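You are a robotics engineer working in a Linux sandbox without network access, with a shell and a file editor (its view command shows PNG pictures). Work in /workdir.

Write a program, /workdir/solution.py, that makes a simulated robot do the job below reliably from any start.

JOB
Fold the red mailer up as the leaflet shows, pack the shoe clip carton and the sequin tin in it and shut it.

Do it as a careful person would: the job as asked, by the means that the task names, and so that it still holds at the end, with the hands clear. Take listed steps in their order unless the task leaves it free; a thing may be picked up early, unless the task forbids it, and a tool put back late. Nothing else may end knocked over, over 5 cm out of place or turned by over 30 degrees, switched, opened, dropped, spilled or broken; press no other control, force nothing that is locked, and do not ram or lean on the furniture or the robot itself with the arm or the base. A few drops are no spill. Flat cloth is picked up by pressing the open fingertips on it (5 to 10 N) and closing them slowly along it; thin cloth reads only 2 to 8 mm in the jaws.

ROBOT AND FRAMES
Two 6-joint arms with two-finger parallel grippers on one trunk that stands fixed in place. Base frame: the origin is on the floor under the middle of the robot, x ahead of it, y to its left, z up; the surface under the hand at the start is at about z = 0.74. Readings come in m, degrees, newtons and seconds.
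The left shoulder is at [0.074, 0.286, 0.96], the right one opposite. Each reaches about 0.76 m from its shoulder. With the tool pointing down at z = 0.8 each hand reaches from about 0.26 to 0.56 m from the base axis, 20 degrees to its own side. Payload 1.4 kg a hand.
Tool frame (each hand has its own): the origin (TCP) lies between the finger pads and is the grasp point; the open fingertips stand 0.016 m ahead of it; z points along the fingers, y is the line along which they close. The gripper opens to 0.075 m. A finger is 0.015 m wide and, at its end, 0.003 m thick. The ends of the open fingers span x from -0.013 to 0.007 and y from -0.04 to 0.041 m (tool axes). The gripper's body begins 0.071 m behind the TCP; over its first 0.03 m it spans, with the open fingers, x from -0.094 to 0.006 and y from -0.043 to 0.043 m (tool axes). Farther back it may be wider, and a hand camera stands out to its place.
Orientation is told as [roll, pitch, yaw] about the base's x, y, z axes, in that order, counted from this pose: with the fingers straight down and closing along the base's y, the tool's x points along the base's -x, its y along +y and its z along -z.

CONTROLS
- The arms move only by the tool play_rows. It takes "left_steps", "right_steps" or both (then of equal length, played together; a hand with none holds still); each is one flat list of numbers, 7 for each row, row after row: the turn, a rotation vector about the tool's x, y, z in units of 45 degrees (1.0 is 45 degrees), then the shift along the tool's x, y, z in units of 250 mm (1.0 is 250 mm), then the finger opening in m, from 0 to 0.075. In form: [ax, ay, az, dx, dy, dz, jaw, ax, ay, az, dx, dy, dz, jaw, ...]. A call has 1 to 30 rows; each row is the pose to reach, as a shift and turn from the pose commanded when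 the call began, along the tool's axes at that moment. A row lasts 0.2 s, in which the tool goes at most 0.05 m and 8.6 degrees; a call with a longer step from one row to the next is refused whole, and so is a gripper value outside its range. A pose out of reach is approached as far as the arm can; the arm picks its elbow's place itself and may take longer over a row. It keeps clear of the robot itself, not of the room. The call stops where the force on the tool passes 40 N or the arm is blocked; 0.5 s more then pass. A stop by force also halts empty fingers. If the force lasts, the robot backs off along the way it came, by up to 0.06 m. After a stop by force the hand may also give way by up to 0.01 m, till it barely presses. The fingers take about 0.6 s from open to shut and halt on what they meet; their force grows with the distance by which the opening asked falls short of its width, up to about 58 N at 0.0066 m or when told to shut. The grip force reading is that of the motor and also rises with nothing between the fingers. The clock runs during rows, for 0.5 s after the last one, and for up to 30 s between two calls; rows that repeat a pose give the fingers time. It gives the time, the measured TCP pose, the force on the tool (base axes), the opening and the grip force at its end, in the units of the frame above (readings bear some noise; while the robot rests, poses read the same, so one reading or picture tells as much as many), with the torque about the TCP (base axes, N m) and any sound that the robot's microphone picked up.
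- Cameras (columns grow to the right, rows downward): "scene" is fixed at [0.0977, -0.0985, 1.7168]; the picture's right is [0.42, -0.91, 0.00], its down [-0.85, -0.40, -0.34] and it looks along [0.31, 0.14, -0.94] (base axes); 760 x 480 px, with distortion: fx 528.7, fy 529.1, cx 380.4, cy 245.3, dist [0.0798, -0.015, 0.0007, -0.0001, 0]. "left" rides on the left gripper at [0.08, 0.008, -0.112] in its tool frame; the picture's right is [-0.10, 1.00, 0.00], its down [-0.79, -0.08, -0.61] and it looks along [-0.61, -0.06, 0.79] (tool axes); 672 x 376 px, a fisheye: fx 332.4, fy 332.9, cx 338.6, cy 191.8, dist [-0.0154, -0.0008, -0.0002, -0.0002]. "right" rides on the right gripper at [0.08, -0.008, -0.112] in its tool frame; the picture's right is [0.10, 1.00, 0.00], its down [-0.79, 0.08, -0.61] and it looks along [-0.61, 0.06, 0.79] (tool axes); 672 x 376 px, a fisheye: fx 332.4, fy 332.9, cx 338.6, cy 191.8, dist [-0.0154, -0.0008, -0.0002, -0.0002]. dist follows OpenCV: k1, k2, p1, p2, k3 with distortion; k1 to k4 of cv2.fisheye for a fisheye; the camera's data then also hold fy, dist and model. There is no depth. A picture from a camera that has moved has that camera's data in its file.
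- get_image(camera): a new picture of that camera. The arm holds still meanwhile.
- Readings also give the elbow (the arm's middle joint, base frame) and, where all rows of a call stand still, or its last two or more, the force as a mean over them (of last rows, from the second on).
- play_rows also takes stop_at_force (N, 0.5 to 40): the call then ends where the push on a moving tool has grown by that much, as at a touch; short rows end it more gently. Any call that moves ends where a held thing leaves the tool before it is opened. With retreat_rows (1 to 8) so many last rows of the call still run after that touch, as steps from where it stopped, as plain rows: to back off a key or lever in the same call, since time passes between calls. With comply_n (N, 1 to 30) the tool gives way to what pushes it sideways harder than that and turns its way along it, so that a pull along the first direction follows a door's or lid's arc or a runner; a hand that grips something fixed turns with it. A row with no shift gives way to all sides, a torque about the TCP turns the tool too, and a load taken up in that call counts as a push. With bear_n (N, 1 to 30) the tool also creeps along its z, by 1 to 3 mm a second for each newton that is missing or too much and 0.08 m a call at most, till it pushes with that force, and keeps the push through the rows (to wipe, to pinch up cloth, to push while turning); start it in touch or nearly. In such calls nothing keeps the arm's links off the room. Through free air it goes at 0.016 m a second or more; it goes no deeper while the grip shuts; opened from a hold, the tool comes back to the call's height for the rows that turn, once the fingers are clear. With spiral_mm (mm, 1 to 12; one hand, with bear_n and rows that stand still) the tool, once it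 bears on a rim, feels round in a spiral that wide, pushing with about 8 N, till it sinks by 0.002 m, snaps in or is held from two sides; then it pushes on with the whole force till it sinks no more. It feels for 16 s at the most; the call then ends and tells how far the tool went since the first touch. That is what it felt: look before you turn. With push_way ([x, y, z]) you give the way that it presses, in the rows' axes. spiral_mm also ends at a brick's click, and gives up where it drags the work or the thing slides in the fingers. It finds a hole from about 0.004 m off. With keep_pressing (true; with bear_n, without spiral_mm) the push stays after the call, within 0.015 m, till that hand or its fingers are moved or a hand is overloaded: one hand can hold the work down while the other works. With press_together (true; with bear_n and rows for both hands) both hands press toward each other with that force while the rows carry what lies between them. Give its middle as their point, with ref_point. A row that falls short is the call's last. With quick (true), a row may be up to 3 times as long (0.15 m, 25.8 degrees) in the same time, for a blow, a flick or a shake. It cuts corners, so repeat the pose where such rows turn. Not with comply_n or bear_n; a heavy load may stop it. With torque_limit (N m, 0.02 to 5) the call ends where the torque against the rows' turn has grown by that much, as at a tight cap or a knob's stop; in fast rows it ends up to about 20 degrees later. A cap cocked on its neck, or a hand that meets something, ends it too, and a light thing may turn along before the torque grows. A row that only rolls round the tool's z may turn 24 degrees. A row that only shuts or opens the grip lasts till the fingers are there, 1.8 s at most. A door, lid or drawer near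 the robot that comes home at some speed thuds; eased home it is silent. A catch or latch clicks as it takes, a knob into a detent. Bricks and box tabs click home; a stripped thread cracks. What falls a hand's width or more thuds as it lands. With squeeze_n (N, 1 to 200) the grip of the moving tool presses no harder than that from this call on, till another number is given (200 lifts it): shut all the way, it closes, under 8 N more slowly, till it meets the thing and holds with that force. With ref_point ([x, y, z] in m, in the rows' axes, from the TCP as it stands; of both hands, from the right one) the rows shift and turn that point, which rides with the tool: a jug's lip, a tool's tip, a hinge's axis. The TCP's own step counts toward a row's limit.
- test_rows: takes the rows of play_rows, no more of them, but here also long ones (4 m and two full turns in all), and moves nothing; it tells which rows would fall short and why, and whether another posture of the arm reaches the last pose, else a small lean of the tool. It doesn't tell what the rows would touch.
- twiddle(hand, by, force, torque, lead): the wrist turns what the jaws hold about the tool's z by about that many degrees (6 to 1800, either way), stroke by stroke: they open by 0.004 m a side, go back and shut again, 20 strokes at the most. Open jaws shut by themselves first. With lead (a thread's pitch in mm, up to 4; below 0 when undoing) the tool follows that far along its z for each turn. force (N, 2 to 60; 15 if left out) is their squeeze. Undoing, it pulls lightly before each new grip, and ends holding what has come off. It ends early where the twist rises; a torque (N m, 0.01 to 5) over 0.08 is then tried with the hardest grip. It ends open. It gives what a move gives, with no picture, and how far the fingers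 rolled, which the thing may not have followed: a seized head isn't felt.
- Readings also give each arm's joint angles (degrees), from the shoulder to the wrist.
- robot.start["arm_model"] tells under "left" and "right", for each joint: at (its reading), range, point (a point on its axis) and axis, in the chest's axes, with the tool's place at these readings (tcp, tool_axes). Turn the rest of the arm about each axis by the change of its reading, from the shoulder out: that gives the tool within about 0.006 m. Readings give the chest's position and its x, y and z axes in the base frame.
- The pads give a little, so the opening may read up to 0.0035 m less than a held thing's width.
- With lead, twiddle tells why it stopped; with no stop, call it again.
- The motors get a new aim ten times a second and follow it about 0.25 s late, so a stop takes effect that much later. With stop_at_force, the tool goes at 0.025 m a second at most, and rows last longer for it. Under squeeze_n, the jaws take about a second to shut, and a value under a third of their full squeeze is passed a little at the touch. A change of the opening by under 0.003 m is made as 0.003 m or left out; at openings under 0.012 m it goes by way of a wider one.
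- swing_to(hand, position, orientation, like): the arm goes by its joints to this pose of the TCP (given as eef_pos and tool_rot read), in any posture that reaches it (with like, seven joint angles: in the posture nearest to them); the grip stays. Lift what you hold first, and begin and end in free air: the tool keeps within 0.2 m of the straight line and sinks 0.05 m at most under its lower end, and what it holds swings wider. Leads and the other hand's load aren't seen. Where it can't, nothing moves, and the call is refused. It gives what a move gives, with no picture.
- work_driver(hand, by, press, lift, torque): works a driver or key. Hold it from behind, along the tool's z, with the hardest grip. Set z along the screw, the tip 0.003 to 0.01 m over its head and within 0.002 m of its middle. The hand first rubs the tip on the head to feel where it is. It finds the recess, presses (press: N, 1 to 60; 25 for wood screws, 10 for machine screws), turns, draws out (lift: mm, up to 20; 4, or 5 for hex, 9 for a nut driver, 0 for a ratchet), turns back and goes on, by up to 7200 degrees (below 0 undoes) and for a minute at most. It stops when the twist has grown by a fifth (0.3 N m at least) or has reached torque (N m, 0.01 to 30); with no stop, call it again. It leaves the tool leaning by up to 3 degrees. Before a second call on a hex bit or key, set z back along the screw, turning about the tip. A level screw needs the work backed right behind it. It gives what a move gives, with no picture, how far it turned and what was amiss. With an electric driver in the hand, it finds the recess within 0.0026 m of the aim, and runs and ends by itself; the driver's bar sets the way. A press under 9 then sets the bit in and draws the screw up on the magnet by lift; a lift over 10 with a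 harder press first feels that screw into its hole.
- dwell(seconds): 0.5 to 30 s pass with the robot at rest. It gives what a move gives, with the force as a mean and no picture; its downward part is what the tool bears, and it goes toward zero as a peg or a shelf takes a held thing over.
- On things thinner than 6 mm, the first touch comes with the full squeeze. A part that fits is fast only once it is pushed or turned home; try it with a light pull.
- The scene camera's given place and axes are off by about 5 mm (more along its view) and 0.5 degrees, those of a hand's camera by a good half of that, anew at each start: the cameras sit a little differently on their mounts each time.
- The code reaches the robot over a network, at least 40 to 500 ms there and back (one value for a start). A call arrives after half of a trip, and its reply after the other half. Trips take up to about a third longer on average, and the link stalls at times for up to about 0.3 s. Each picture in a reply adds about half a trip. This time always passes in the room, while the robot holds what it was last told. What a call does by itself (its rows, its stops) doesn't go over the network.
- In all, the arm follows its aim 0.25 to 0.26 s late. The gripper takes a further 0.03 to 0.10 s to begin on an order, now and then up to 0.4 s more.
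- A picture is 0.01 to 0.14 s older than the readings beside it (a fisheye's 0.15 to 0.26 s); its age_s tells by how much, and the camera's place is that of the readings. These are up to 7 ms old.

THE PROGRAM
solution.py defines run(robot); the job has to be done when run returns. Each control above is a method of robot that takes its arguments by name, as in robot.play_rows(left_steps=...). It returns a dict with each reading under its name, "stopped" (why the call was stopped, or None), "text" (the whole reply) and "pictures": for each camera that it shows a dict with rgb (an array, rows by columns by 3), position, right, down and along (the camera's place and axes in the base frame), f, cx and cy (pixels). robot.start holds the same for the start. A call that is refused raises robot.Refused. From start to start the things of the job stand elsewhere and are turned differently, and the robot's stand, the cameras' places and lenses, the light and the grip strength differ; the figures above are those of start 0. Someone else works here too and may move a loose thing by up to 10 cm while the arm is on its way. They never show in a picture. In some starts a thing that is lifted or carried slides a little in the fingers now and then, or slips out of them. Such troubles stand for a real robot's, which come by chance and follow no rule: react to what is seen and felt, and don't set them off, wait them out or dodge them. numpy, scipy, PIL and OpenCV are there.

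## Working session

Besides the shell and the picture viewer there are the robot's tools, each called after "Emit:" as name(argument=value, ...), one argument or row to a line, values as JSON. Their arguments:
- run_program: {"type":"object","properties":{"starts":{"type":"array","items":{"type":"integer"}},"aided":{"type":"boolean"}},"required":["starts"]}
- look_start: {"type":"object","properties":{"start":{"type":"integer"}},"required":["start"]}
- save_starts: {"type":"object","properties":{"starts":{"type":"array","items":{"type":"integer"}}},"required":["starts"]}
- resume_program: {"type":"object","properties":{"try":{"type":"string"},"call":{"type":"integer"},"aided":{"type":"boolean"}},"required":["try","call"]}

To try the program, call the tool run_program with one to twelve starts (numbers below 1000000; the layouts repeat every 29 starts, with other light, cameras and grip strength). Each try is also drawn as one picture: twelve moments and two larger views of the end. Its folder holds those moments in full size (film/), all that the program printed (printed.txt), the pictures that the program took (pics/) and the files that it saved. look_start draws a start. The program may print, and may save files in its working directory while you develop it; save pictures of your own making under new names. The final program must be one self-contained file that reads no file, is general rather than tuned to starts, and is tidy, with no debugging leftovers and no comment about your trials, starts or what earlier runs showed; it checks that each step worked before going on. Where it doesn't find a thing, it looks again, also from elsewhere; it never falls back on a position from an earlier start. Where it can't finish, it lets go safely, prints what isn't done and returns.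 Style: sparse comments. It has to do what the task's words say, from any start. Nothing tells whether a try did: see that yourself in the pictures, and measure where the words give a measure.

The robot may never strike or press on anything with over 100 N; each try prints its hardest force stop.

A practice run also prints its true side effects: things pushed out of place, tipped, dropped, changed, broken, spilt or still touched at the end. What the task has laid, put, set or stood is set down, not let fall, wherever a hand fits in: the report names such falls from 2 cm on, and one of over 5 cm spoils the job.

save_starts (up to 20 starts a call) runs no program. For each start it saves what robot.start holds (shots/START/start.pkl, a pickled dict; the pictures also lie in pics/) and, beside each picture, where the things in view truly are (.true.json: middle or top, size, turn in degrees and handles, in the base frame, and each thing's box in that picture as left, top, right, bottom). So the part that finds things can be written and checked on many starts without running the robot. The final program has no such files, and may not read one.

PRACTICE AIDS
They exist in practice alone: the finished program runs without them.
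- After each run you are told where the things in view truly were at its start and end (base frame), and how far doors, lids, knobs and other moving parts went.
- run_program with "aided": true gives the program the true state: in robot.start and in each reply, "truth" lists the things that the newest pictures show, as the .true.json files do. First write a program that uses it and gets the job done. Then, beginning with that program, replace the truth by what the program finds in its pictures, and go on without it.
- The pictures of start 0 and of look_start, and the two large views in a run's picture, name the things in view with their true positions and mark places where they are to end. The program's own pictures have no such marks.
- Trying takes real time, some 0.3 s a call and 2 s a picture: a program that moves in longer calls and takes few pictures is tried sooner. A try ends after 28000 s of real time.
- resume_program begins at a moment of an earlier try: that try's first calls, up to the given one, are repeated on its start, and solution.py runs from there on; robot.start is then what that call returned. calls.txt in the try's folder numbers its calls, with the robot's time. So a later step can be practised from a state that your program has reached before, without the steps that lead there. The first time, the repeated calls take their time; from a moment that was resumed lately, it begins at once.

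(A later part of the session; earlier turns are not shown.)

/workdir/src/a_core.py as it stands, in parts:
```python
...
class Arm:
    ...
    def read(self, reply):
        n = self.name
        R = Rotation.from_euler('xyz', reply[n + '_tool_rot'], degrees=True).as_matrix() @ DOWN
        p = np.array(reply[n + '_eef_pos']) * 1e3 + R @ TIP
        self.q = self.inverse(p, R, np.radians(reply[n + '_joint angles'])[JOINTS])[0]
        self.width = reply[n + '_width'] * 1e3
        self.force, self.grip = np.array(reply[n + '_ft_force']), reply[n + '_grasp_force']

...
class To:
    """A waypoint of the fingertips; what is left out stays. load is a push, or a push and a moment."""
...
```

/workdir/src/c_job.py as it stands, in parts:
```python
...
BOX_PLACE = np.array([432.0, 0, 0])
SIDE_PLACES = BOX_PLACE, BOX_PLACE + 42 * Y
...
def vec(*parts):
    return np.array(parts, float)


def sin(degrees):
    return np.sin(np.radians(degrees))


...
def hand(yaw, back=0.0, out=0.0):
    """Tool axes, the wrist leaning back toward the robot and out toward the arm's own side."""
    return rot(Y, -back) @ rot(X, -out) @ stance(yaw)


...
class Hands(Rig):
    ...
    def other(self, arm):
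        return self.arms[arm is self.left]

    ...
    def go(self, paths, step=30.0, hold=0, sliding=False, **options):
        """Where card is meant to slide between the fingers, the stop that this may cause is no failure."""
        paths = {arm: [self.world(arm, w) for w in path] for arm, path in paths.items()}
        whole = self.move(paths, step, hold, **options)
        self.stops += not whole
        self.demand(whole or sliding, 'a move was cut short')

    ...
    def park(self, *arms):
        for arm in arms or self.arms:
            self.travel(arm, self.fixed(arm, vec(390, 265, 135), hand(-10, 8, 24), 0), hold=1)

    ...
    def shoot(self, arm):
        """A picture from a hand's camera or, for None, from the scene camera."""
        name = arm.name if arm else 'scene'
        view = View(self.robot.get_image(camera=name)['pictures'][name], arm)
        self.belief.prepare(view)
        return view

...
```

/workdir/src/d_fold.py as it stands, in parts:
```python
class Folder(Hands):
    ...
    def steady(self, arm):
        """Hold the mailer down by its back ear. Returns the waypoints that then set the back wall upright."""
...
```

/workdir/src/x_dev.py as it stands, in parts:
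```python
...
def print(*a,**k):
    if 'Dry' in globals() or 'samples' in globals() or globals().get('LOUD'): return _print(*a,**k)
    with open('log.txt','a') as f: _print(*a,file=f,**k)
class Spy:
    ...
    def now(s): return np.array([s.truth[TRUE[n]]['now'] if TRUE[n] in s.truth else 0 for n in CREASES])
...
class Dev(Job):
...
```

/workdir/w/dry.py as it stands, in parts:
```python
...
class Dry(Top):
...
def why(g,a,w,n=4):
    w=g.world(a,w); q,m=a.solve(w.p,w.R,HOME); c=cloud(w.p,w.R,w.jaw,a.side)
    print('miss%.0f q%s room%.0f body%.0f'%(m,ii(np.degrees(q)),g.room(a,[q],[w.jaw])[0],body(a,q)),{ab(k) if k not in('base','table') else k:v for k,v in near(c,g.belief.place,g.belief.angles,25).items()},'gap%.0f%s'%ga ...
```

```bash
cd /workdir; for s in 12 21 0; do echo "--- $s"; sed -n '/folding the side/,/packing the/p' runs/089_start$s/log.txt | grep -E "roll_side|pinch|click|lock_side|stand_side|steady|withdraw|DEMAND|release" | sed 's/stopped in row.*/STOP/' | cut -c1-130 | head -75; done
```

```text
--- 12
#369 steady r[40 90 42]e[-2 -1 0] w2.2 | rbe89 box[448 -8 1 0] 
#373 roll_side l[-13 153 67]e[-1 -2 1] | lo57 
#374 roll_side l[-12 127 75]e[-2 -2 0] | lo71 rbe91 
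#375 roll_side l[-12 97 77]e[-1 1 -2] | lbe88 lo87 lt4 li19 box[445 -10 3 0] 
#376 roll_side l[-12 78 74]e[-3 2 -2] | lfe109 lbe98 lo94 lt13 li31 rbe93 box[443 -11 4 1] 
#377 roll_side l[-13 73 68]e[-2 1 -1] | lfe120 lbe100 lt30 li34 
#378 roll_side l[-15 69 59]e[-1 0 -1] | lfe113 lt58 
#379 roll_side l[-17 70 49]e[-2 -5 -3] | lfe94 lbe97 lo90 lt69 li50 
#380 roll_side r[25 85 34]e[-2 2 -1] w2.2 | ba89 lfe88 lbe89 lo86 li57 
#381 roll_side l[-17 74 36]e[-4 -3 -4] | lo88 lt75 li74 
#382 roll_side l[-18 82 25]e[-4 -5 -3] | lt73 li100 
#383 pinch_side l[-12 81 22]e[-1 -1 -1] | lt68 rbe89 box[449 -8 0 0] 
#384 pinch_side l[-12 81 22]e[-2 2 -2] | lfe90 lo90 li111 
#386 pinch_side l[-18 82 7]e[-1 2 -3] | lt67 li113 STOP
#387 pinch_side l[-34 81 72]e[1 2 1] | lfe87 lbe87 lo61 lt42 li67 
#391 lock_side see0.85 t1  off[-5.2  5.7  0.6] lbe+5 lo-10 lt+38 li+31 rbe-8 WRONG |  
#392 release r[-6 87 68]e[1 -2 1] | ba79 li65 rbe80 
#401 steady r[31 89 38]e[1 1 -1] w2.2 | rbe88 box[454 -8 -3 0] 
#406 stand_side l[-23 81 67]e[-4 -7 2] | lbe85 lo74 
#407 stand_side l[-22 63 71]e[-2 -3 4] | ba83 lfe91 lbe91 lo90 box[453 -9 -3 4] 
#408 stand_side l[-19 69 64]e[-2 -7 3] | rbe92 box[450 -13 0 4] 
#409 roll_side l[-17 70 49]e[-5 -3 3] | ba79 lfe89 lbe102 lo84 lt34 li83 box[449 -14 0 0] 
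#410 roll_side r[25 85 34]e[1 6 -1] w2.2 | ba89 lbe89 lt43 li85 
#411 roll_side l[-17 74 36]e[-6 1 -8] | fr82 lo88 lt59 li98 
#412 roll_side l[-18 82 25]e[-8 -4 -7] | lt66 li109 
#413 pinch_side l[-12 81 22]e[-2 0 -2] | li106 rbe87 box[456 -9 -4 0] 
#414 pinch_side l[-12 81 22]e[-4 2 -3] | lo90 lt68 li112 
#417 pinch_side l[-14 82 12]e[-2 3 -4] | lt78 li102 STOP
#418 pinch_side l[-34 81 72]e[0 0 -1] | lt76 
#422 lock_side see0.94 t1  off[-4.7  5.4  0.6] lt+9 rbe-6 |  
#431 click_side l[-4 82 62]e[3 0 2] | lt79 li100 
#432 click_side l[-4 82 62]e[2 0 2] |  heard: click
#435 release r[-4 88 69]e[2 -2 2] | rbe80 
#517 roll_side r[-13 151 69]e[1 -1 1] | rbe86 ro57 
#518 roll_side r[-12 127 76]e[-3 -1 -1] | rbe87 ro71 ri24 
#519 roll_side r[-12 97 77]e[-2 0 -1] | rbe89 ro88 rt4 
#520 roll_side r[-12 78 74]e[-2 4 -4] | ro90 rt17 ri43 
#521 roll_side r[-13 73 68]e[-2 3 -5] | rt38 ri48 
#522 roll_side r[-15 69 59]e[-1 1 -3] | rt53 
#523 roll_side r[-17 70 49]e[-3 3 -7] | ro85 rt78 
#525 roll_side r[-17 74 36]e[-4 2 -6] | ro88 rt93 ri52 
#526 roll_side r[-18 82 25]e[-4 -2 2] w20.4 | ri68 
#527 pinch_side r[-12 81 22]e[-9 0 5] w20.4 | ro90 rt91 ri70 
#528 pinch_side r[-12 81 22]e[-8 -1 5] w17.8 | rt83 ri82 
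#528 DEMAND pinch_side: the inner wall does not go home 
#529 withdraw r[-37 81 77]e[2 1 0] | rbe86 ro62 rt58 ri46 
#540 steady l[25 85 35]e[-1 -2 0] w8.8 | li102 
#544 stand_side r[-24 101 61]e[-3 2 -2] | rt56 ri44 
#545 stand_side r[-23 81 67]e[-2 -4 1] | ro72 rt50 ri41 
#546 stand_side r[-22 63 71]e[-1 -1 4] | rbe90 ro90 
#547 stand_side r[-19 69 64]e[-2 -3 4] |  box[434 52 -6 0] 
#548 roll_side r[-17 70 49]e[-5 1 -5] | ro83 rt60 ri70 
#550 roll_side r[-17 74 36]e[-5 2 -9] | ro88 rt82 ri72 
#551 roll_side r[-18 82 25]e[-5 -4 -3] | ri85 
#552 pinch_side r[-12 81 22]e[-7 1 -3] | ro90 rt76 ri103 
#553 pinch_side r[-14 82 21]e[1 1 1] w18.6 | rt78 ri101 STOP
#553 DEMAND pinch_side: the inner wall does not go home 
#554 withdraw l[-2 88 77]e[3 -1 2] | lt77 box[436 53 -5 0] 
#556 withdraw r[-31 83 71]e[-2 2 -2] |  box[416 51 -5 1] 
#634 DEMAND repeat: it did not work in 4 tries 
#712 DEMAND repeat: it did not work in 4 tries 
#719 DEMAND repeat: it did not work in 4 tries 
--- 21
#361 steady r[41 89 42]e[2 -1 2] w2.1 | rbe89 box[442 1 2 0] 
#365 roll_side l[-13 152 68]e[0 -3 2] | lo58 
#366 roll_side l[-12 126 76]e[-3 -2 1] | lo72 rbe91 
#367 roll_side l[-12 96 78]e[-2 1 -2] | lfe89 lbe88 lo88 lt4 li19 box[440 0 3 0] 
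#368 roll_side l[-12 78 74]e[-2 3 -2] | lfe112 lbe99 lo94 lt13 li31 rbe92 box[438 -1 4 0] 
#369 roll_side l[-13 73 68]e[-2 2 -2] | lfe123 lbe101 lt33 li34 
#370 roll_side l[-15 69 59]e[-1 3 -1] | lfe118 lt60 
#371 roll_side l[-17 70 49]e[-2 -2 -1] | lfe99 lbe100 lo92 lt69 li49 
#372 roll_side r[25 85 34]e[1 1 3] w2.1 | ba89 lfe89 lbe89 lo88 li56 
#373 roll_side l[-17 74 36]e[-4 -2 -2] | lt74 li71 
#374 roll_side l[-18 82 25]e[-3 -4 0] | lt71 li100 
#375 pinch_side l[-12 81 22]e[-1 1 -1] | lt68 li103 rbe90 box[442 2 1 0] 
#376 pinch_side l[-12 81 22]e[-2 3 -1] | lo90 li111 
#379 pinch_side l[-11 82 21]e[-4 1 -4] |  STOP
#381 pinch_side l[-34 81 72]e[-1 -1 -3] | lfe87 lbe87 lo68 lt41 li68 rbe92 box[438 -1 4 0] 
#385 lock_side see0.89 t1  off[-3.1 -4.8  0.6] lbe+7 lo-33 lt+39 li+32 rbe-10 WRONG |  
#386 release r[-4 84 71]e[3 -4 2] | ba79 lbe80 rbe82 
#395 steady r[31 89 38]e[-1 0 0] w2.1 | rbe89 box[440 -4 3 0] 
#400 stand_side l[-23 81 67]e[-3 -10 8] | lbe86 lo76 
#401 stand_side l[-22 63 71]e[-2 -4 4] | lfe90 lbe90 lo90 
#402 stand_side l[-19 69 64]e[1 -5 3] | rbe91 box[438 -5 5 1] 
#403 roll_side l[-17 70 49]e[-4 -2 1] | lbe100 lo85 lt33 li86 
#404 roll_side r[25 85 34]e[-1 3 -1] w2.1 | ba89 lfe88 lbe89 lo84 lt39 li89 
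#405 roll_side l[-17 74 36]e[-5 2 -6] | fr82 lo88 lt57 li100 
#406 roll_side l[-18 82 25]e[-8 -1 -8] | lfe90 lt66 li111 
#407 pinch_side l[-12 81 22]e[-7 0 -4] | lt64 li107 rbe88 box[442 -3 2 0] 
#408 pinch_side l[-18 83 17]e[1 1 1] | lo90 lt66 li114 STOP
#411 pinch_side l[-12 81 17]e[-7 1 -8] | lt70 li110 
#412 pinch_side l[-34 81 72]e[3 0 2] | lfe87 lbe86 lo58 lt40 li70 rbe91 box[438 -3 5 0] 
#416 lock_side see0.86 t1  off[-3.5 -5.8  1.1] lbe+4 lo-7 lt+29 li+19 rbe-8 WRONG |  
#417 release r[-5 86 68]e[4 -7 4] | ba79 li68 rbe82 
#442 steady r[33 89 39]e[-1 1 -1] w2.1 | rbe89 box[438 2 -2 0] 
#447 stand_side l[-23 81 67]e[-2 -5 3] | lbe83 lo70 
#448 stand_side l[-22 63 71]e[-4 -4 3] | lfe89 lbe89 lo90 rbe91 box[436 1 -1 1] 
#449 stand_side l[-19 69 64]e[-2 -6 4] | ba79 box[436 0 0 3] 
#450 roll_side l[-17 70 49]e[-5 -4 3] | ba77 lbe104 lo86 lt31 li86 box[435 -1 0 0] 
#451 roll_side r[25 85 34]e[0 4 -1] w2.1 | ba89 lbe89 lo84 lt42 li87 
#452 roll_side l[-17 74 36]e[-7 2 -8] | lo88 lt57 li100 
#453 roll_side l[-18 82 25]e[-9 -1 -8] | lo90 lt65 li112 
#454 pinch_side l[-12 81 22]e[-6 1 -3] | lt63 li108 rbe88 box[441 3 -4 0] 
#455 pinch_side l[-12 81 22]e[-5 3 -4] | lt66 li114 
#459 pinch_side l[-12 81 15]e[-10 3 -1] F26 | lt71 li109 
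#463 lock_side see0.90 t1  off[-3.5 -4.8  0.1] lt+13 rbe-5 |  
#475 click_side l[-4 82 92]e[7 -2 5] | lfe87 lbe86 lo52 lt39 li68 
#477 release r[-5 83 69]e[5 -3 3] | ba79 rbe82 
#485 steady r[31 89 38]e[-1 -1 2] w2.1 | rbe88 box[443 1 -6 0] 
#490 stand_side l[-23 81 67]e[-1 -7 2] | lbe85 lo73 
#491 stand_side l[-22 63 71]e[-5 -4 2] | lfe90 lbe90 lo90 rbe91 box[440 0 -4 1] 
#492 stand_side l[-19 69 64]e[-1 -6 3] | ba81 box[440 -2 -3 3] 
#493 roll_side l[-17 70 49]e[-6 -3 0] | ba79 lfe89 lbe100 lo86 lt32 li88 box[440 -3 -3 0] 
#494 roll_side r[25 85 34]e[0 3 1] w2.1 | ba89 lbe89 lo84 lt39 li91 
#495 roll_side l[-17 74 36]e[-9 1 -9] | lo88 lt56 li101 
#496 roll_side l[-18 82 25]e[-10 -2 -8] | lt64 li111 
#497 pinch_side l[-12 81 22]e[-7 1 -4] | lt62 li109 rbe87 box[446 1 -7 0] 
#498 pinch_side l[-12 81 22]e[-7 4 -4] | lo90 lt65 li114 
#501 pinch_side l[-12 81 17]e[-7 2 -1] | lt69 li111 
#502 pinch_side l[-16 82 19]e[-4 3 -5] | lt72 li109 STOP
#503 pinch_side l[-34 81 72]e[-1 1 -3] | lbe87 lo66 lt41 li70 rbe90 box[442 -1 -4 0] 
#507 lock_side see0.96 t1  off[-3.8 -5.2  0.2] lbe+4 lo-12 lt+5 li-10 rbe-7 WRONG |  
#508 release r[-5 85 70]e[3 -4 3] | ba79 rbe82 
#514 DEMAND repeat: it did not work in 4 tries 
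--- 0
#338 steady r[40 90 42]e[0 -1 -1] w2.4 | rbe90 box[437 -7 3 0] 
#342 roll_side l[-13 152 69]e[0 -2 1] | lo57 
#343 roll_side l[-12 123 77]e[-3 -3 0] | lo73 
#344 roll_side l[-12 92 78]e[0 0 1] | lbe88 lo88 lt4 li20 rbe92 box[435 -8 4 0] 
#345 roll_side l[-12 78 74]e[-1 1 -1] | lfe107 lbe96 lo93 lt14 li34 
#346 roll_side l[-13 73 68]e[0 0 0] | lt33 li39 
#347 roll_side l[-15 69 59]e[0 1 -2] | lfe100 lt55 li44 
#348 roll_side l[-17 70 49]e[-3 -3 -4] | lfe89 lbe88 lo87 lt70 li54 
#349 roll_side r[25 85 34]e[-1 4 0] w2.2 | ba88 lt68 li59 
#350 roll_side l[-17 74 36]e[-4 -2 -5] | lo88 lt80 li68 
#351 roll_side l[-18 82 25]e[-5 -5 -1] | lbe89 li89 
#353 pinch_side l[-12 81 22]e[-6 0 2] | lo90 lt69 li111 
#355 pinch_side l[-17 79 25]e[-1 3 -3] | lt72 li108 STOP
#358 pinch_side l[-34 81 72]e[2 0 -1] | lfe87 lbe86 lo61 lt46 li65 box[435 -10 4 0] 
#362 lock_side see0.96 t1  off[ 5.7  0.3 -0.4] lbe+5 lo-10 rbe-12 WRONG |  
#363 release r[-4 84 69]e[3 -4 3] | ba78 li63 rbe80 
#372 steady r[31 86 39]e[1 0 0] w2.2 | rbe90 box[438 -10 3 0] 
#375 stand_side l[-35 133 84]e[-1 1 -1] | lt44 
#377 stand_side l[-23 81 67]e[-2 -4 2] | lbe84 lo72 
#378 stand_side l[-22 63 71]e[-2 -2 3] | ba81 lfe90 lbe90 lo90 box[437 -11 4 4] 
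#379 stand_side l[-19 69 64]e[-3 -5 3] | rbe92 box[436 -14 5 4] 
#380 roll_side l[-17 70 49]e[-5 -2 -1] | ba78 lfe89 lbe97 lo86 lt34 li88 box[436 -15 5 0] 
#381 roll_side r[25 85 34]e[1 3 0] w2.2 | ba89 lbe89 lo84 lt42 
#382 roll_side l[-17 74 36]e[-6 2 -8] | lo88 lt62 li94 
#383 roll_side l[-18 82 25]e[-7 -1 -8] | lt71 li104 
#384 pinch_side l[-12 81 22]e[-6 1 -3] | lt69 li102 rbe89 box[440 -11 2 0] 
#385 pinch_side l[-12 81 22]e[-6 4 -4] | lo90 li111 
#387 pinch_side l[-17 84 18]e[-2 1 -3] | lt72 li108 STOP
#394 lock_side see0.93 t1  off[ 5.1  1.  -0.7] lt+12 |  
#401 click_side l[-4 82 62]e[1 -2 3] | lt77 li102 
#402 click_side l[-4 82 62]e[2 -2 4] | lt79 li100 
#403 click_side l[-4 82 62]e[2 -2 4] |  heard: click
#406 release r[-5 86 69]e[3 -3 4] | rbe80 
#421 release l[-54 74 73]e[3 0 -1] |  box[428 43 0 0] 
#463 steady l[25 85 35]e[0 0 0] w8.9 |  box[428 46 -1 0] 
#467 roll_side r[-13 154 68]e[0 -2 2] | rbe86 ro58 
#468 roll_side r[-12 124 77]e[-2 -2 0] | rfe88 rbe88 ro75 rt3 ri19 
#469 roll_side r[-12 92 78]e[1 1 2] | rfe90 rbe90 ro90 rt5 ri23 
#470 roll_side r[-12 78 74]e[1 4 -3] | rt20 ri38 
#471 roll_side r[-13 73 68]e[0 0 -3] | rt44 
#472 roll_side r[-15 69 59]e[-1 0 -2] | rt60 
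#473 roll_side r[-17 70 49]e[-2 2 -6] | ro88 rt85 
#475 roll_side r[-17 74 36]e[-3 1 -4] | rt98 ri45 
#476 roll_side r[-18 82 25]e[-2 -1 1] w20.6 | rt93 ri69 
#477 pinch_side r[-12 81 22]e[-8 -1 4] w20.6 | ro90 rt91 ri71 
#478 pinch_side r[-12 81 22]e[-5 4 4] | rt69 ri111 box[431 48 0 0] 
#480 pinch_side r[-16 84 23]e[-1 2 -3] | rt81 ri99 heard: click STOP
#483 pinch_side r[-34 81 72]e[2 -2 2] | ri98 
#487 lock_side see0.94 t1  off[ 6.6  0.6 -0.3] lt+4 li+5 ri+8 |  
```

```bash
cd /workdir; for s in 26 16 7 1 2; do echo "--- $s"; sed -n '/folding the side/,/packing the/p' runs/089_start$s/log.txt | grep -E "pinch|click|roll_side ..-18 82|DEMAND" | sed 's/stopped in row.*/STOP/; s/_side//; s/ box\[.*\]//' | cut -c1-100 | head -42; done
```

```text
--- 26
#348 roll l[-18 82 25]e[-6 -7 -1] | li91 
#349 pinch l[-12 81 22]e[-5 -2 1] | rbe90 
#350 pinch l[-12 81 22]e[-2 0 1] | lo90 lt69 li111 
#352 pinch l[-12 81 18]e[-3 -1 -5] | lt72 li108 
#353 pinch l[-12 81 17]e[-6 -1 -12] |  
#365 click l[-4 82 62]e[-1 -2 1] | lt74 li105 
#367 click l[-4 82 62]e[-3 -2 0] | lt77 li102 
#392 click l[-4 82 92]e[4 -2 4] | lt79 
#448 DEMAND repeat: it did not work in 4 tries 
--- 16
#368 roll l[-18 82 25]e[-5 -7 -3] | lt84 li83 
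#369 pinch l[-12 81 22]e[-8 -3 0] | li84 
#370 pinch l[-13 81 22]e[1 1 -1] | lo90 lt70 li109 rbe90 STOP
#373 pinch l[-12 81 17]e[-2 -2 4] | lt72 
#375 pinch l[-34 81 72]e[2 0 1] | lfe87 lbe86 lo57 lt46 li65 
#400 roll l[-18 82 25]e[-9 -1 -8] | lo89 lt72 li102 rbe90 
#401 pinch l[-12 81 22]e[-5 2 -4] | lt70 li100 rbe88 
#402 pinch l[-12 81 22]e[-6 4 -4] | lt69 li111 
#405 pinch l[-17 82 20]e[-2 3 -4] | lt74 li106 STOP
#406 pinch l[-12 81 15]e[-10 2 -2] F27 |  
#416 click l[-4 82 62]e[-1 -2 1] | lt76 li103 
#418 click l[-4 82 62]e[-4 -1 -1] | lt78 li101 
#419 click l[-4 82 62]e[-6 -1 -5] F25 | lt80 li99 
#420 click l[-4 82 92]e[2 -1 1] |  heard: click
#465 click l[-4 82 62]e[-3 -1 0] | lt95 li84 
#475 DEMAND repeat: it did not work in 4 tries 
--- 7
#376 pinch l[-12 81 22]e[-3 -1 -2] | li99 rbe89 
#377 pinch l[-12 81 22]e[-3 0 -2] | lt68 li112 
#379 pinch l[-12 81 18]e[-3 0 2] | lt72 li108 
#380 pinch l[-18 81 8]e[-2 3 -4] | lt77 li103 STOP
#381 pinch l[-34 81 72]e[0 1 -3] | lt75 
#391 click l[-4 82 62]e[0 -2 2] | lt78 li101 
#393 click l[-4 82 62]e[-2 0 0] | lt80 li99 
#394 click l[-4 82 62]e[-4 0 -3] F26 |  heard: click
#469 roll r[-18 82 25]e[-5 -4 0] w21.1 | rt96 ri66 
#470 pinch r[-12 81 22]e[-9 -3 3] w20.8 | rt93 ri68 
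#471 pinch r[-13 82 20]e[1 2 -1] | rt70 ri109 STOP
#472 pinch r[-11 84 22]e[-2 0 -2] | ro90 rt72 STOP
#475 pinch r[-12 81 15]e[-2 2 3] F28 | ri107 
#476 pinch r[-34 81 72]e[2 -1 1] | rt76 ri104 
#485 click r[-4 82 70]e[-1 0 -1] | rt77 
#486 click r[-4 82 62]e[-1 0 2] | ri102 
#487 click r[-4 82 62]e[-1 0 2] | rt80 ri99 
#488 click r[-4 82 62]e[-1 0 2] |  heard: click
--- 1
#371 roll l[-18 82 25]e[-5 -6 -6] | lo89 lt74 li96 
#372 pinch l[-12 81 22]e[-3 -2 -2] | rbe90 
#373 pinch l[-12 81 22]e[-2 2 -3] | lt68 li112 
#376 pinch l[-12 81 17]e[-3 0 -10] | lt71 li109 
#377 pinch l[-34 81 72]e[3 0 1] | lfe87 lbe87 lo60 lt43 li66 
#400 roll l[-18 82 25]e[-8 -2 -9] | lt69 li109 
#401 pinch l[-12 81 22]e[-4 -1 -3] | lt66 li105 rbe88 
#402 pinch l[-12 81 22]e[-4 1 -3] | lt69 li111 
#405 pinch l[-12 81 17]e[-4 1 -10] | lt74 li106 
#406 pinch l[-34 81 72]e[4 -3 3] | lt73 
#417 click l[-4 82 62]e[1 -1 2] | lt77 li102 
#419 click l[-4 82 62]e[-1 0 1] | lt80 li100 
#420 click l[-4 82 62]e[-4 1 -4] F26 |  heard: click
#494 roll r[-18 82 25]e[-7 -5 -1] w21.1 | ro90 rt92 ri70 
#495 pinch r[-12 81 22]e[-11 -1 2] w20.5 | rt88 ri75 
#496 pinch r[-22 83 26]e[1 1 -1] | rt69 ri111 STOP
#499 pinch r[-12 81 17]e[-9 1 6] F27 |  
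#500 pinch r[-12 81 15]e[-12 2 3] F29 |  
#501 pinch r[-34 81 72]e[3 0 0] | rbe85 ro53 rt54 ri64 
#526 roll r[-18 82 25]e[-9 -2 -6] | rt76 ri95 
#527 pinch r[-12 81 22]e[-13 1 -3] |  
#528 pinch r[-12 81 22]e[-10 3 -3] | ro90 rt68 ri112 
#529 pinch r[-12 81 20]e[-11 2 -2] |  
#530 pinch r[-12 81 18]e[-11 1 -1] | rt77 ri103 
#531 pinch r[-22 80 20]e[-2 4 -4] | rt81 ri100 heard: click  STOP
#532 pinch r[-12 81 15]e[-14 0 -3] F27 |  
#533 pinch r[-34 81 72]e[-1 -2 -2] |  
--- 2
#356 roll l[-18 82 25]e[-1 -6 -2] | lt74 li99 
#357 pinch l[-12 81 22]e[-1 -4 -1] | lt70 rbe90 
#358 pinch l[-12 81 22]e[-2 0 -1] | lfe90 lo90 li110 
#360 pinch l[-18 80 7]e[-1 3 -3] | lt66 li114 STOP
#361 pinch l[-34 81 72]e[1 2 -1] | lfe87 lbe87 lo62 lt42 li67 
#386 roll l[-18 82 25]e[-7 -2 -8] | lt66 li107 
#387 pinch l[-12 81 22]e[-5 2 -4] | rbe88 
#388 pinch l[-12 81 22]e[-5 3 -5] | lt68 li112 
#390 pinch l[-12 81 18]e[-7 1 0] | lo90 
#391 pinch l[-18 81 11]e[-2 2 -4] | lt77 li103 STOP
#392 pinch l[-34 81 72]e[2 -1 0] | lt75 
#404 click l[-4 82 62]e[0 0 3] | lt77 
#405 click l[-4 82 62]e[-2 0 1] F25 | lt80 li99 heard: click
#475 roll r[-18 82 25]e[-3 -3 1] w20.7 | ro90 rt94 ri67 
#476 pinch r[-12 81 22]e[-8 -2 4] w20.5 | rt92 ri69 
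#477 pinch r[-12 81 22]e[-7 -1 5] w18.2 | rt84 ri80 
#477 DEMAND pinch: the inner wall does not go home 
#500 roll r[-18 82 25]e[-5 -5 -3] | ri82 
#501 pinch r[-12 81 22]e[-10 -3 0] | ro90 
#502 pinch r[-12 81 22]e[-7 -1 0] | lt79 rt70 ri110 
#503 pinch r[-12 81 20]e[-7 -1 2] | rt80 ri100 heard: click
#504 pinch r[-12 81 18]e[-6 -1 -5] | rt85 ri96 
#505 pinch r[-12 81 17]e[-5 -1 -9] | rt88 ri93 
```

```bash
cd /workdir; sed -n 1,62p src/b_vis.py; sed -n '/class Rig/,$p' src/a_core.py
```

```text
CARD = 2.7
STEPS = np.array([(1, 0, 0), (0, 1, 0), (0, 0, 0.5), (0.7, 0.7, 0), (0.7, -0.7, 0)])


class Panel:
    """One flat part of the blank: u runs toward the lid, v to the left."""

    def __init__(self, name, parent, pivot, outward, outline, cuts):
        self.name, self.parent = name, parent
        self.pivot = np.array([*pivot, 0.0])
        self.axis = np.cross([*outward, 0.0], Z)
        self.outline = np.array([[*p, 0.0] for p in outline])
        ends = np.roll(self.outline, -1, 0)
        along = ends - self.outline
        self.normals = np.cross(along, Z) / np.linalg.norm(along, axis=1)[:, None]
        self.normals *= np.sign(((self.outline - self.outline.mean(0)) * self.normals).sum(1))[:, None]
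        points, normals, cut = [], [], []
        for a, d, n, kind in zip(self.outline, along, self.normals, cuts):
            count = int(np.linalg.norm(d) / 4) if kind != '-' else 0
            points += [a + d * (i + 0.5) / count for i in range(count)]
            normals += [n] * count
            cut += [kind == 'c'] * count
        self.rim, self.rim_normals = np.reshape(points, (-1, 3)), np.reshape(normals, (-1, 3))
        self.cut = np.array(cut, bool)
        self.contour = np.concatenate([np.linspace(a, b, int(np.linalg.norm(b - a) / 40) + 1, endpoint=False)
                                       for a, b in zip(self.outline, ends)])


def make_panels():
    def both(half):
        return half + [(u, -v) for u, v in half[::-1]]

    panels = [
        Panel('base', None, (0, 0), (1, 0), both([(-51.5, 88.2), (51.5, 88.2)]), 'ffff'),
        Panel('front', 'base', (-51.5, 0), (-1, 0), both([(-110, 11), (-110, 85), (-51.5, 85)]), 'cfffc-'),
        Panel('back', 'base', (51.5, 0), (1, 0), both([(51.5, 85), (110.2, 85)]), 'ffff'),
        Panel('lid', 'back', (110.2, 0), (1, 0), both([(110.2, 77.2), (210, 77.2)]), 'fff-'),
        Panel('tuck', 'lid', (210, 0), (1, 0), both([(210, 72.4), (245, 72.1), (257, 65.3), (263, 52)]), 'ccccccc-')]
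    for s, side in (1, 'left '), (-1, 'right '):
        def add(name, parent, v, outline, cuts):
            parent = parent if parent in ('base', 'front', 'back', 'lid') else side + parent
            panels.append(Panel(side + name, parent, (0, s * v), (0, s), [(u, s * w) for u, w in outline], cuts))

        ear = [(54.5, 85), (55.8, 132.2), (92, 132.2), (106.7, 108), (108.2, 85)]
        add('front ear', 'front', 85, [(-u, v) for u, v in ear], 'cccc-')
        add('back ear', 'back', 85, ear, 'cccc-')
        add('outer', 'base', 88.2, [(-52.4, 88.2), (-52.4, 147.3), (52.4, 147.3), (52.4, 88.2)], 'cfc-')
        add('top', 'outer', 147.3, [(-48, 147.3), (-48, 154.1), (48, 154.1), (48, 147.3)], 'cfc-')
        add('inner', 'top', 154.1, [(-47.8, 154.1), (-45.8, 211.4), (-11, 211.4), (11, 211.4), (45.8, 211.4),
                                    (47.8, 154.1)], 'cc-cc-')
        add('wing', 'lid', 77.2, [(113, 77.2), (114, 82), (124, 101), (138, 116.8), (160, 126.5), (186, 126.5),
                                  (203, 77.2)], '-ccccc-')
    return {panel.name: panel for panel in panels}


PANELS = make_panels()
CREASES = list(PANELS)[1:]


def unfold(place, angles):
class Rig:
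    def __init__(self, robot):
        self.robot = robot
        self.left, self.right = self.arms = [Arm(robot.start, n) for n in ('left', 'right')]
        self.heard = ''

    def note(self, reply):
        for arm in self.arms:
            arm.read(reply)
        self.heard += ' '.join(line for line in reply['text'].split('\n')
                               if not line.startswith(('clock', 'left_', 'right_', 'chest', 'left joints', 'right joints')))
        return reply

    def wait(self, seconds=0.5):
        self.note(self.robot.dwell(seconds=seconds))

    def anchor(self, arm):
        """Make the commanded pose known again, in free air."""
        q = arm.q
        p, R = arm.forward(q)[:2]
        try:
            self.note(self.robot.swing_to(
                hand=arm.name, position=((p - R @ TIP) / 1e3).tolist(),
                orientation=Rotation.from_matrix(R @ DOWN).as_euler('xyz', degrees=True).tolist()))
        except self.robot.Refused:
            return
        arm.sent, arm.adrift = q, False
        arm.lead, arm.load, arm.aim = np.zeros(6), np.zeros(6), arm.pose()

    def sample(self, paths, step):
        last = {arm: (*arm.aim, arm.jaw, arm.load) for arm in paths}
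        rows = {arm: [] for arm in paths}
        for i in range(max(map(len, paths.values()))):
            goal, count = {}, 1
            for arm, path in paths.items():
                w = path[i] if i < len(path) else To()
                goal[arm] = [old if new is None else new
                             for old, new in zip(last[arm], (w.p, w.R, w.jaw, w.load))]
                pace = w.step or step
                far = np.linalg.norm(goal[arm][0] - last[arm][0]) / pace
                turn = np.linalg.norm(log(last[arm][1].T @ goal[arm][1])) / min(7, pace / 2)
                count = max(count, int(np.ceil(max(far, turn) - 0.05)))
            for arm in paths:
                (p, R, _, load), (p1, R1, jaw, load1) = last[arm], goal[arm]
                w = log(R.T @ R1)
                rows[arm] += [(p + (p1 - p) * f, R @ exp(w * f), jaw, load + (load1 - load) * f)
                              for f in np.arange(1, count + 1) / count]
            last = goal
        return rows

    def move(self, paths, step=30.0, hold=0, **options):
        """Play the waypoints, leading each joint by its friction's dead band."""
        rows = self.sample(paths, step)
        at = {arm: arm.solve(*arm.aim, arm.q)[0] if arm.load.any() else arm.q for arm in paths}
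        begin = dict(at)
        jaw = {arm: arm.jaw for arm in paths}
        push = {arm: arm.torques(arm.q, arm.load) / STIFFNESS for arm in paths}
        wanted, plan = {}, {arm: [] for arm in paths}
        for arm in paths:
            q, wanted[arm], arm.miss = arm.q, [], 0
            for p, R, _, arm.load in rows[arm]:
                q, miss = arm.solve(p, R, q)
                arm.miss = max(arm.miss, miss)
                wanted[arm].append(q)
        for k in range(len(rows[arm])):
            reverse = False
            for arm in paths:
                change = wanted[arm][k] - at[arm]
                lead = np.where(np.abs(change) > 0.002, np.sign(change), arm.lead)
                reverse |= bool(np.any((lead != arm.lead)[:3] & (np.abs(change)[:3] > 0.005)))
                arm.lead = lead
            if reverse and step < 15:
                for arm in paths:
                    plan[arm].append((at[arm] + arm.band(at[arm]) + push[arm], jaw[arm]))
            for arm in paths:
                q = wanted[arm][k]
                ahead = LAG * (wanted[arm][min(k + 1, len(rows[arm]) - 1)] - q)
                at[arm] = np.where(np.abs(q - at[arm]) > 0.002, q, at[arm])
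                jaw[arm], push[arm] = rows[arm][k][2], arm.torques(q, rows[arm][k][3]) / STIFFNESS
                plan[arm].append((at[arm] + arm.band(at[arm]) + arm.lead * PLAY + push[arm] + ahead, jaw[arm]))
        for arm in paths:
            plan[arm] += plan[arm][-1:] * hold
            p, R, arm.jaw, arm.load = rows[arm][-1]
            arm.aim, arm.travel = (p, R), wanted[arm][-1] - begin[arm]
        return self.play(plan, options)

    def play(self, plan, options):
        poses = {arm: [(arm.sent, arm.jaw)] for arm in plan}
        for k in range(len(next(iter(plan.values())))):
            parts = 1
            for arm in plan:
                (p, R), (p1, R1) = (arm.forward(q)[:2] for q in (poses[arm][-1][0], plan[arm][k][0]))
                parts = max(parts, np.linalg.norm(p1 - p - (R1 - R) @ TIP) / 46, np.linalg.norm(log(R.T @ R1)) / 8)
            parts = int(np.ceil(parts))
            for arm in plan:
                q, (q1, jaw) = poses[arm][-1][0], plan[arm][k]
                q1 = np.clip(q1, arm.limits[:, 0] + 0.005, arm.limits[:, 1] - 0.005)
                poses[arm] += [(q + (q1 - q) * (i + 1) / parts, jaw) for i in range(parts)]
        for first in range(1, len(poses[arm]), 30):
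            steps = {}
            for arm in plan:
                p0, R0 = arm.forward(arm.sent)[:2]
                steps[arm.name + '_steps'] = flat = []
                for arm.sent, jaw in poses[arm][first:first + 30]:
                    p, R = arm.forward(arm.sent)[:2]
                    flat += np.r_[log(R0.T @ R) / 45, R0.T @ (p - p0 - (R - R0) @ TIP) / 250, jaw / 1e3].tolist()
            reply = self.note(self.robot.play_rows(**steps, **options))
            short = [arm for arm in self.arms if reply['stopped'] or arm.name + ' hand out of reach' in reply['text']]
            for arm in short:
                arm.sent, arm.aim, arm.adrift = arm.q.copy(), arm.pose(), True
                arm.lead, arm.load = np.zeros(6), np.zeros(6)
            if short:
                return False
        return True

    def learn(self, arm):
        """After a move through free air: adapt the dead bands to what was left over."""
        sure = (arm.travel * arm.lead > 0.002) & (arm.lead == [[1], [-1]])
        seen = np.clip((arm.sent - arm.q) * arm.lead / arm.burden(arm.q), 0.002, 0.045)
        arm.slack = arm.slack + 0.7 * (seen - arm.slack) * sure
        arm.usual = arm.usual + 0.08 * (seen - arm.usual) * sure

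    def settle(self, *arms, within=1.2):
        for _ in range(3):
            arms = [arm for arm in arms if np.linalg.norm(arm.pose()[0] - arm.aim[0]) > within]
            for arm in arms:
                self.learn(arm)
            if arms:
                self.move({arm: [To()] for arm in arms}, 4)
```

```bash
cd /workdir; sed -n '1,/^class Arm/p' src/a_core.py | sed -n '8,200p'; grep -n -A22 "^def hand_hulls" src/*.py | cut -d- -f3- | head -40; cat w/e53.py
```

```text
from scipy.spatial.transform import Rotation

# Millimetres, newtons and degrees throughout; only joint vectors are in radians.
X, Y, Z = np.eye(3)
TABLE = 740.0
DOWN = np.diag([-1.0, 1.0, -1.0])
TIP = np.array([0.0, 0.0, 16.0])
OPEN = 75.0
JOINTS = [0, 1, 3, 4, 5, 6]
STIFFNESS = np.array([80e3, 80e3, 80e3, 10e3, 10e3, 10e3])
LAG = np.array([0, 0, 0, 0.4, 0.4, 0.4])
SLACK = np.radians([[0.38, 1.2, 0.72, 0.77, 0.85, 0.65], [0.38, 1.7, 0.9, 0.82, 1.15, 0.67]])
PLAY = np.radians([0.16, 0.12, 0, 0, 0.1, 0.04])
FLEX = np.radians([0, 0.07, 0, 0.33, 0.2, 0]) / 1e3
MOUNT = {'left': ([80.1, 7.8, -127.6], [-28.45, -31.37, 91.77]),
         'right': ([79.9, -7.8, -127.6], [-30.57, -27.72, 81.09])}
HOME = np.radians([30, 40, 90, 40, 80, 0])


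def make_balls():
    """An arm as rows of: link (hand, wrist, wrist, forearm), centre, side of the jaws it rides on, radius."""
    rods = [(0, (-3, -33, -86), (-3, 33, -86), 0, 10), (0, (-84, -33, -86), (-84, 33, -86), 0, 10),
            (0, (-44, 0, -115), (-44, 0, -170), 0, 29), (0, (82, 2, -137), (82, 10, -137), 0, 16),
            (0, (0, 0, -132), (70, 6, -132), 0, 9), (1, (1, 5, 35), (42, 6, 31), 0, 34),
            (2, (79, -2, -85), (78, 0, -55), 0, 26), (2, (5, -11, -5), (-20, 22, 20), 0, 38),
            (2, (0, 0, 0), (63, 10, -15), 0, 18), (3, (17, -30, 45), (230, 10, 15), 0, 30)]
    for s in (-1, 1):
        rods += [(0, (2, s, -3), (0, 14 * s, -70), s, 4), (0, (-2, s, -4), (-70, 12 * s, -62), s, 4),
                 (0, (-10, 4 * s, -22), (-35, 14 * s, -66), s, 5), (0, (-4, 34 * s, -86), (-84, 34 * s, -86), 0, 10)]
    return np.array([(link, *p, s, r) for link, a, b, s, r in rods
                     for p in np.linspace(a, b, int(np.linalg.norm(np.subtract(a, b)) / max(r, 10)) + 2)])


BALLS = make_balls()


class Failed(Exception):
    pass


def spin(axis, angle):
    x, y, z = axis
    c, s = np.cos(angle), np.sin(angle)
    k = 1 - c
    return np.array([[c + x * x * k, x * y * k - z * s, x * z * k + y * s],
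                     [x * y * k + z * s, c + y * y * k, y * z * k - x * s],
                     [x * z * k - y * s, y * z * k + x * s, c + z * z * k]])


def rot(axis, degrees):
    return spin(axis, np.radians(degrees))


def exp(degrees):
    angle = np.linalg.norm(degrees)
    return rot(np.asarray(degrees) / angle, angle) if angle > 1e-10 else np.eye(3)


def log(R):
    w = np.array([R[2, 1] - R[1, 2], R[0, 2] - R[2, 0], R[1, 0] - R[0, 1]]) / 2
    s, c = np.linalg.norm(w), (np.trace(R) - 1) / 2
    if c < -0.9:
        return Rotation.from_matrix(R).as_rotvec(degrees=True)
    return np.degrees(w * np.arctan2(s, c) / s if s > 1e-12 else w)


def wrap(degrees):
    return (degrees + 180) % 360 - 180


def stance(yaw=0.0, lean=0.0, toward=0.0):
    """Tool axes: fingers down, turned by yaw, the wrist leaning toward a bearing."""
    a = np.radians(toward)
    return rot([-np.sin(a), np.cos(a), 0], lean) @ rot(Z, yaw) @ DOWN


def aimed(way, across):
    """Tool axes: fingers along way, closing as nearly as may be along across."""
    y = across - (across @ way) * way
    y /= np.linalg.norm(y)
    return np.c_[np.cross(y, way), y, way]


class Arm:
src/b_vis.py:73:def hand_hulls(p, R, jaw, side):
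    """Convex parts of a hand, as corner points."""
    def block(xs, ys, zs):
        return [(x, y, z) for x in xs for y in ys for z in zs]

    parts = [block((-94, 6), (-43, 43), (-75, -96)), block((-73, -15), (-29, 29), (-96, -200)),
             block((64, 98), (8 * side - 16, 8 * side + 16), (-122, -156)) + block((0,), (-10, 10), (-125, -145))]
    for s in (-1, 1):
        y = s * jaw / 2
        parts.append(block((-5, 6), (y, y + 3 * s), (0,)) + block((-50, 6), (y, y + 11 * s), (-40,))
                     + block((-80, 6), (y, y + 22 * s), (-65, -75)))
    return [p + np.array(part) @ R.T for part in parts]


class View:
    APEX = np.array([[6.0, -39.6, -0.2], [6.0, 39.6, -0.2]])

    def __init__(self, picture, arm=None):
        self.data, self.arm, self.rgb = picture, arm, picture['rgb']
        if arm:
            self.q, self.width = arm.q - PLAY * arm.lead, arm.width
        self.given = np.array(picture['position']) * 1e3, Rotation.from_matrix(
            np.array([picture['right'], picture['down'], picture['along']]).T).as_matrix()
LOUD=1
def run(robot):
    g=Dev(robot); g.quiet=False; L,R=g.arms
    def say():
        a=g.robot.now(); print('    %s off %.2f gf %s w%.1f'%(a[6:9].round(1),6.8*sin(a[7])+60*sin(180-a[7]-a[8]),re.findall(r'left_grasp_force: (\S+)',g.robot.text),L.width))
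    def go(path,*a,**k):
        try: g.go({L:path},*a,**k)
        except Failed: pass
        say()
    go([To(vec(-12,81,22),jaw=18,load=0*Z)],6,hold=1)
    go([To(jaw=8.6)],hold=3,squeeze_n=200)
    for f,z in (6,20),(12,18),(18,16),(24,14):
        go([To(vec(-12,81,z),load=-f*Z)],hold=2)
    go([To(load=-2*Z)],hold=2)
    go([To(jaw=14,load=0*Z)],hold=2)
    go([To(jaw=40)],hold=2)
```

```bash
cd /workdir; cat > w/d35.py <<'E'
exec(open('w/dry.py').read())
for arm,place,A in (L,BOX_PLACE,dict(fr=83,ba=88,lfe=90,lbe=90,rfe=85,rbe=90,lo=90,lt=70,li=110)),(R,SIDE_PLACES[1],dict(fr=88,ba=90,lfe=90,lbe=90,rfe=90,rbe=90,lo=90,lt=80,li=100,ro=90,rt=70,ri=110)):
  for dx in 0,15:
    g=Dry(place+dx*X,**A); g.park(); import io,contextlib
    with contextlib.redirect_stdout(io.StringIO()):
        h=g.other(arm); up=g.steady(h); g.go({h:up})
    for lean,u,z in (24,-12,22),(35,5,20),(45,20,12),(50,28,11),(54,30,16),(58,34,21):
        print(arm.name,dx,lean,end=' '); why(g,arm,To(vec(u,85,z),hand(0,lean),10))
E
python w/d35.py
```

```text
left 0 24 miss0 q[35 31 114 10 104 33] room-3 body75 {'base': 17, 'fr': 20, 'lid': 11, 'tu': 24, 'lfe': 4, 'lbe': 6, 'lo': 0, 'lt': 1, 'li': 0, 'lw': 11, 'table': 20} gap28l4/l4
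left 0 35 miss0 q[37 30 121 -6 110 32] room-3 body78 {'base': 14, 'fr': 22, 'lid': 16, 'lfe': 4, 'lbe': 4, 'lo': 0, 'lt': 1, 'li': 0, 'lw': 16, 'table': 17} gap26l4/l4
left 0 45 miss0 q[38 33 128 -24 116 29] room-3 body69 {'base': 5, 'fr': 15, 'lid': 21, 'lfe': 2, 'lbe': 4, 'lo': 0, 'lt': 0, 'li': 0, 'lw': 21, 'table': 8} gap34l4/l4
left 0 50 miss0 q[39 34 130 -33 119 27] room-6 body60 {'base': 4, 'fr': 12, 'ba': 19, 'lid': 23, 'lfe': 0, 'lbe': 4, 'lo': 0, 'lt': 0, 'li': 0, 'lw': 23, 'table': 6} gap40l4/l4
left 0 54 miss0 q[40 35 133 -39 121 26] room-6 body49 {'base': 8, 'fr': 10, 'ba': 18, 'lid': 23, 'lfe': 0, 'lbe': 4, 'lo': 0, 'lt': 0, 'li': 0, 'lw': 24, 'table': 8} gap46l4/l4
left 0 58 miss0 q[40 36 134 -46 123 24] room-6 body41 {'base': 13, 'fr': 10, 'ba': 14, 'lid': 21, 'lfe': 0, 'lbe': 4, 'lo': 0, 'lt': 0, 'li': 0, 'lw': 22, 'table': 3} gap53l4/l4
left 15 24 miss0 q[34 33 110 11 103 32] room-3 body91 {'base': 17, 'fr': 20, 'lid': 11, 'tu': 24, 'lfe': 4, 'lbe': 6, 'lo': 0, 'lt': 1, 'li': 0, 'lw': 11, 'table': 20} gap31l4/l4
left 15 35 miss0 q[36 32 118 -5 109 30] room-3 body93 {'base': 14, 'fr': 22, 'lid': 16, 'lfe': 4, 'lbe': 4, 'lo': 0, 'lt': 1, 'li': 0, 'lw': 16, 'table': 17} gap29l4/l4
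left 15 45 miss0 q[37 34 125 -23 115 28] room-3 body83 {'base': 5, 'fr': 15, 'lid': 21, 'lfe': 2, 'lbe': 4, 'lo': 0, 'lt': 0, 'li': 0, 'lw': 21, 'table': 8} gap37l4/l4
left 15 50 miss0 q[37 36 127 -32 118 26] room-6 body74 {'base': 4, 'fr': 12, 'ba': 19, 'lid': 23, 'lfe': 0, 'lbe': 4, 'lo': 0, 'lt': 0, 'li': 0, 'lw': 23, 'table': 6} gap43l4/l4
left 15 54 miss0 q[38 36 130 -38 120 25] room-6 body63 {'base': 8, 'fr': 10, 'ba': 18, 'lid': 23, 'lfe': 0, 'lbe': 4, 'lo': 0, 'lt': 0, 'li': 0, 'lw': 24, 'table': 8} gap49l4/l4
left 15 58 miss0 q[39 37 132 -45 122 23] room-6 body55 {'base': 13, 'fr': 10, 'ba': 14, 'lid': 21, 'lfe': 0, 'lbe': 4, 'lo': 0, 'lt': 0, 'li': 0, 'lw': 22, 'table': 3} gap56l4/l4
right 0 24 miss0 q[40 36 106 14 105 38] room-3 body75 {'base': 17, 'fr': 15, 'lid': 7, 'tu': 19, 'rfe': 4, 'rbe': 5, 'ro': 0, 'rt': 1, 'ri': 0, 'rw': 7, 'table': 20} gap28l4/l4
right 0 35 miss0 q[42 34 113 -1 112 36] room-3 body77 {'base': 14, 'fr': 18, 'lid': 11, 'tu': 23, 'rfe': 4, 'rbe': 4, 'ro': 0, 'rt': 1, 'ri': 0, 'rw': 11, 'table': 17} gap28l4/l4
right 0 45 miss0 q[43 36 120 -17 119 34] room-3 body69 {'base': 5, 'fr': 11, 'ba': 24, 'lid': 17, 'rfe': 3, 'rbe': 4, 'ro': 0, 'rt': 0, 'ri': 0, 'rw': 17, 'table': 8} gap38l4/l4
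right 0 50 miss0 q[44 38 122 -26 122 32] room-6 body61 {'base': 4, 'fr': 8, 'ba': 19, 'lid': 19, 'rfe': 0, 'rbe': 4, 'ro': 0, 'rt': 0, 'ri': 0, 'rw': 19, 'table': 6} gap45l4/l4
right 0 54 miss0 q[45 38 125 -32 125 30] room-6 body51 {'base': 8, 'fr': 7, 'ba': 17, 'lid': 21, 'rfe': 0, 'rbe': 4, 'ro': 0, 'rt': 0, 'ri': 0, 'rw': 21, 'table': 8} gap51l4/l4
right 0 58 miss0 q[45 38 127 -39 127 28] room-6 body44 {'base': 13, 'fr': 7, 'ba': 14, 'lid': 19, 'rfe': 0, 'rbe': 4, 'ro': 0, 'rt': 0, 'ri': 0, 'rw': 20, 'table': 3} gap57l4/l4
right 15 24 miss0 q[39 38 102 15 105 36] room-3 body90 {'base': 17, 'fr': 15, 'lid': 7, 'tu': 19, 'rfe': 4, 'rbe': 5, 'ro': 0, 'rt': 1, 'ri': 0, 'rw': 7, 'table': 20} gap31l4/l4
right 15 35 miss0 q[40 36 110 0 112 35] room-3 body92 {'base': 14, 'fr': 18, 'lid': 11, 'tu': 23, 'rfe': 4, 'rbe': 4, 'ro': 0, 'rt': 1, 'ri': 0, 'rw': 11, 'table': 17} gap31l4/l4
right 15 45 miss0 q[42 38 117 -16 118 32] room-3 body82 {'base': 5, 'fr': 11, 'ba': 24, 'lid': 17, 'rfe': 3, 'rbe': 4, 'ro': 0, 'rt': 0, 'ri': 0, 'rw': 17, 'table': 8} gap41l4/l4
right 15 50 miss0 q[42 39 119 -25 121 30] room-6 body73 {'base': 4, 'fr': 8, 'ba': 19, 'lid': 19, 'rfe': 0, 'rbe': 4, 'ro': 0, 'rt': 0, 'ri': 0, 'rw': 19, 'table': 6} gap47l4/l4
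right 15 54 miss0 q[43 39 122 -31 124 29] room-6 body64 {'base': 8, 'fr': 7, 'ba': 17, 'lid': 21, 'rfe': 0, 'rbe': 4, 'ro': 0, 'rt': 0, 'ri': 0, 'rw': 21, 'table': 8} gap53l4/l4
right 15 58 miss0 q[44 40 124 -38 126 27] room-6 body57 {'base': 13, 'fr': 7, 'ba': 14, 'lid': 19, 'rfe': 0, 'rbe': 4, 'ro': 0, 'rt': 0, 'ri': 0, 'rw': 20, 'table': 3} gap60l4/l4
```

```bash
cd /workdir; cat > w/e54.py <<'E'
LOUD=1
def run(robot):
    g=Dev(robot); g.quiet=False; L,R=g.arms
    def say():
        a=g.robot.now(); print('    %s off %.2f gf %s w%.1f f%s'%(a[6:9].round(1),6.8*sin(a[7])+60*sin(180-a[7]-a[8]),re.findall(r'left_grasp_force: (\S+)',g.robot.text),L.width,re.findall(r'left_ft_force: (.*)',g.robot.text)))
    def go(path,*a,**k):
        try: g.go({L:path},*a,**k)
        except Failed: pass
        say()
    H=hand(0,50)
    go([To(vec(-12,82,25),jaw=16,load=0*Z)],6,hold=1)
    go([To(vec(28,83,28),H)],6,hold=1)
    go([To(jaw=10)],hold=3,squeeze_n=200)
    def ld(f): return np.r_[-f*Z,np.cross(vec(-64,0,45),-f*Z)]
    for f,z in (2,23),(3,19),(4,15),(6,12),(11,10),(16,10),(21,10):
        go([To(vec(28,83,z),H,load=ld(f))],6,hold=2)
    g.shoot(L); g.shoot(None)
    go([To(load=0*Z)],hold=2)
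    go([To(jaw=14,load=0*Z)],hold=2)
    go([To(jaw=40)],hold=2)
E
./mk w/e54.py 080_start21 404
```

```text
(no output)
```

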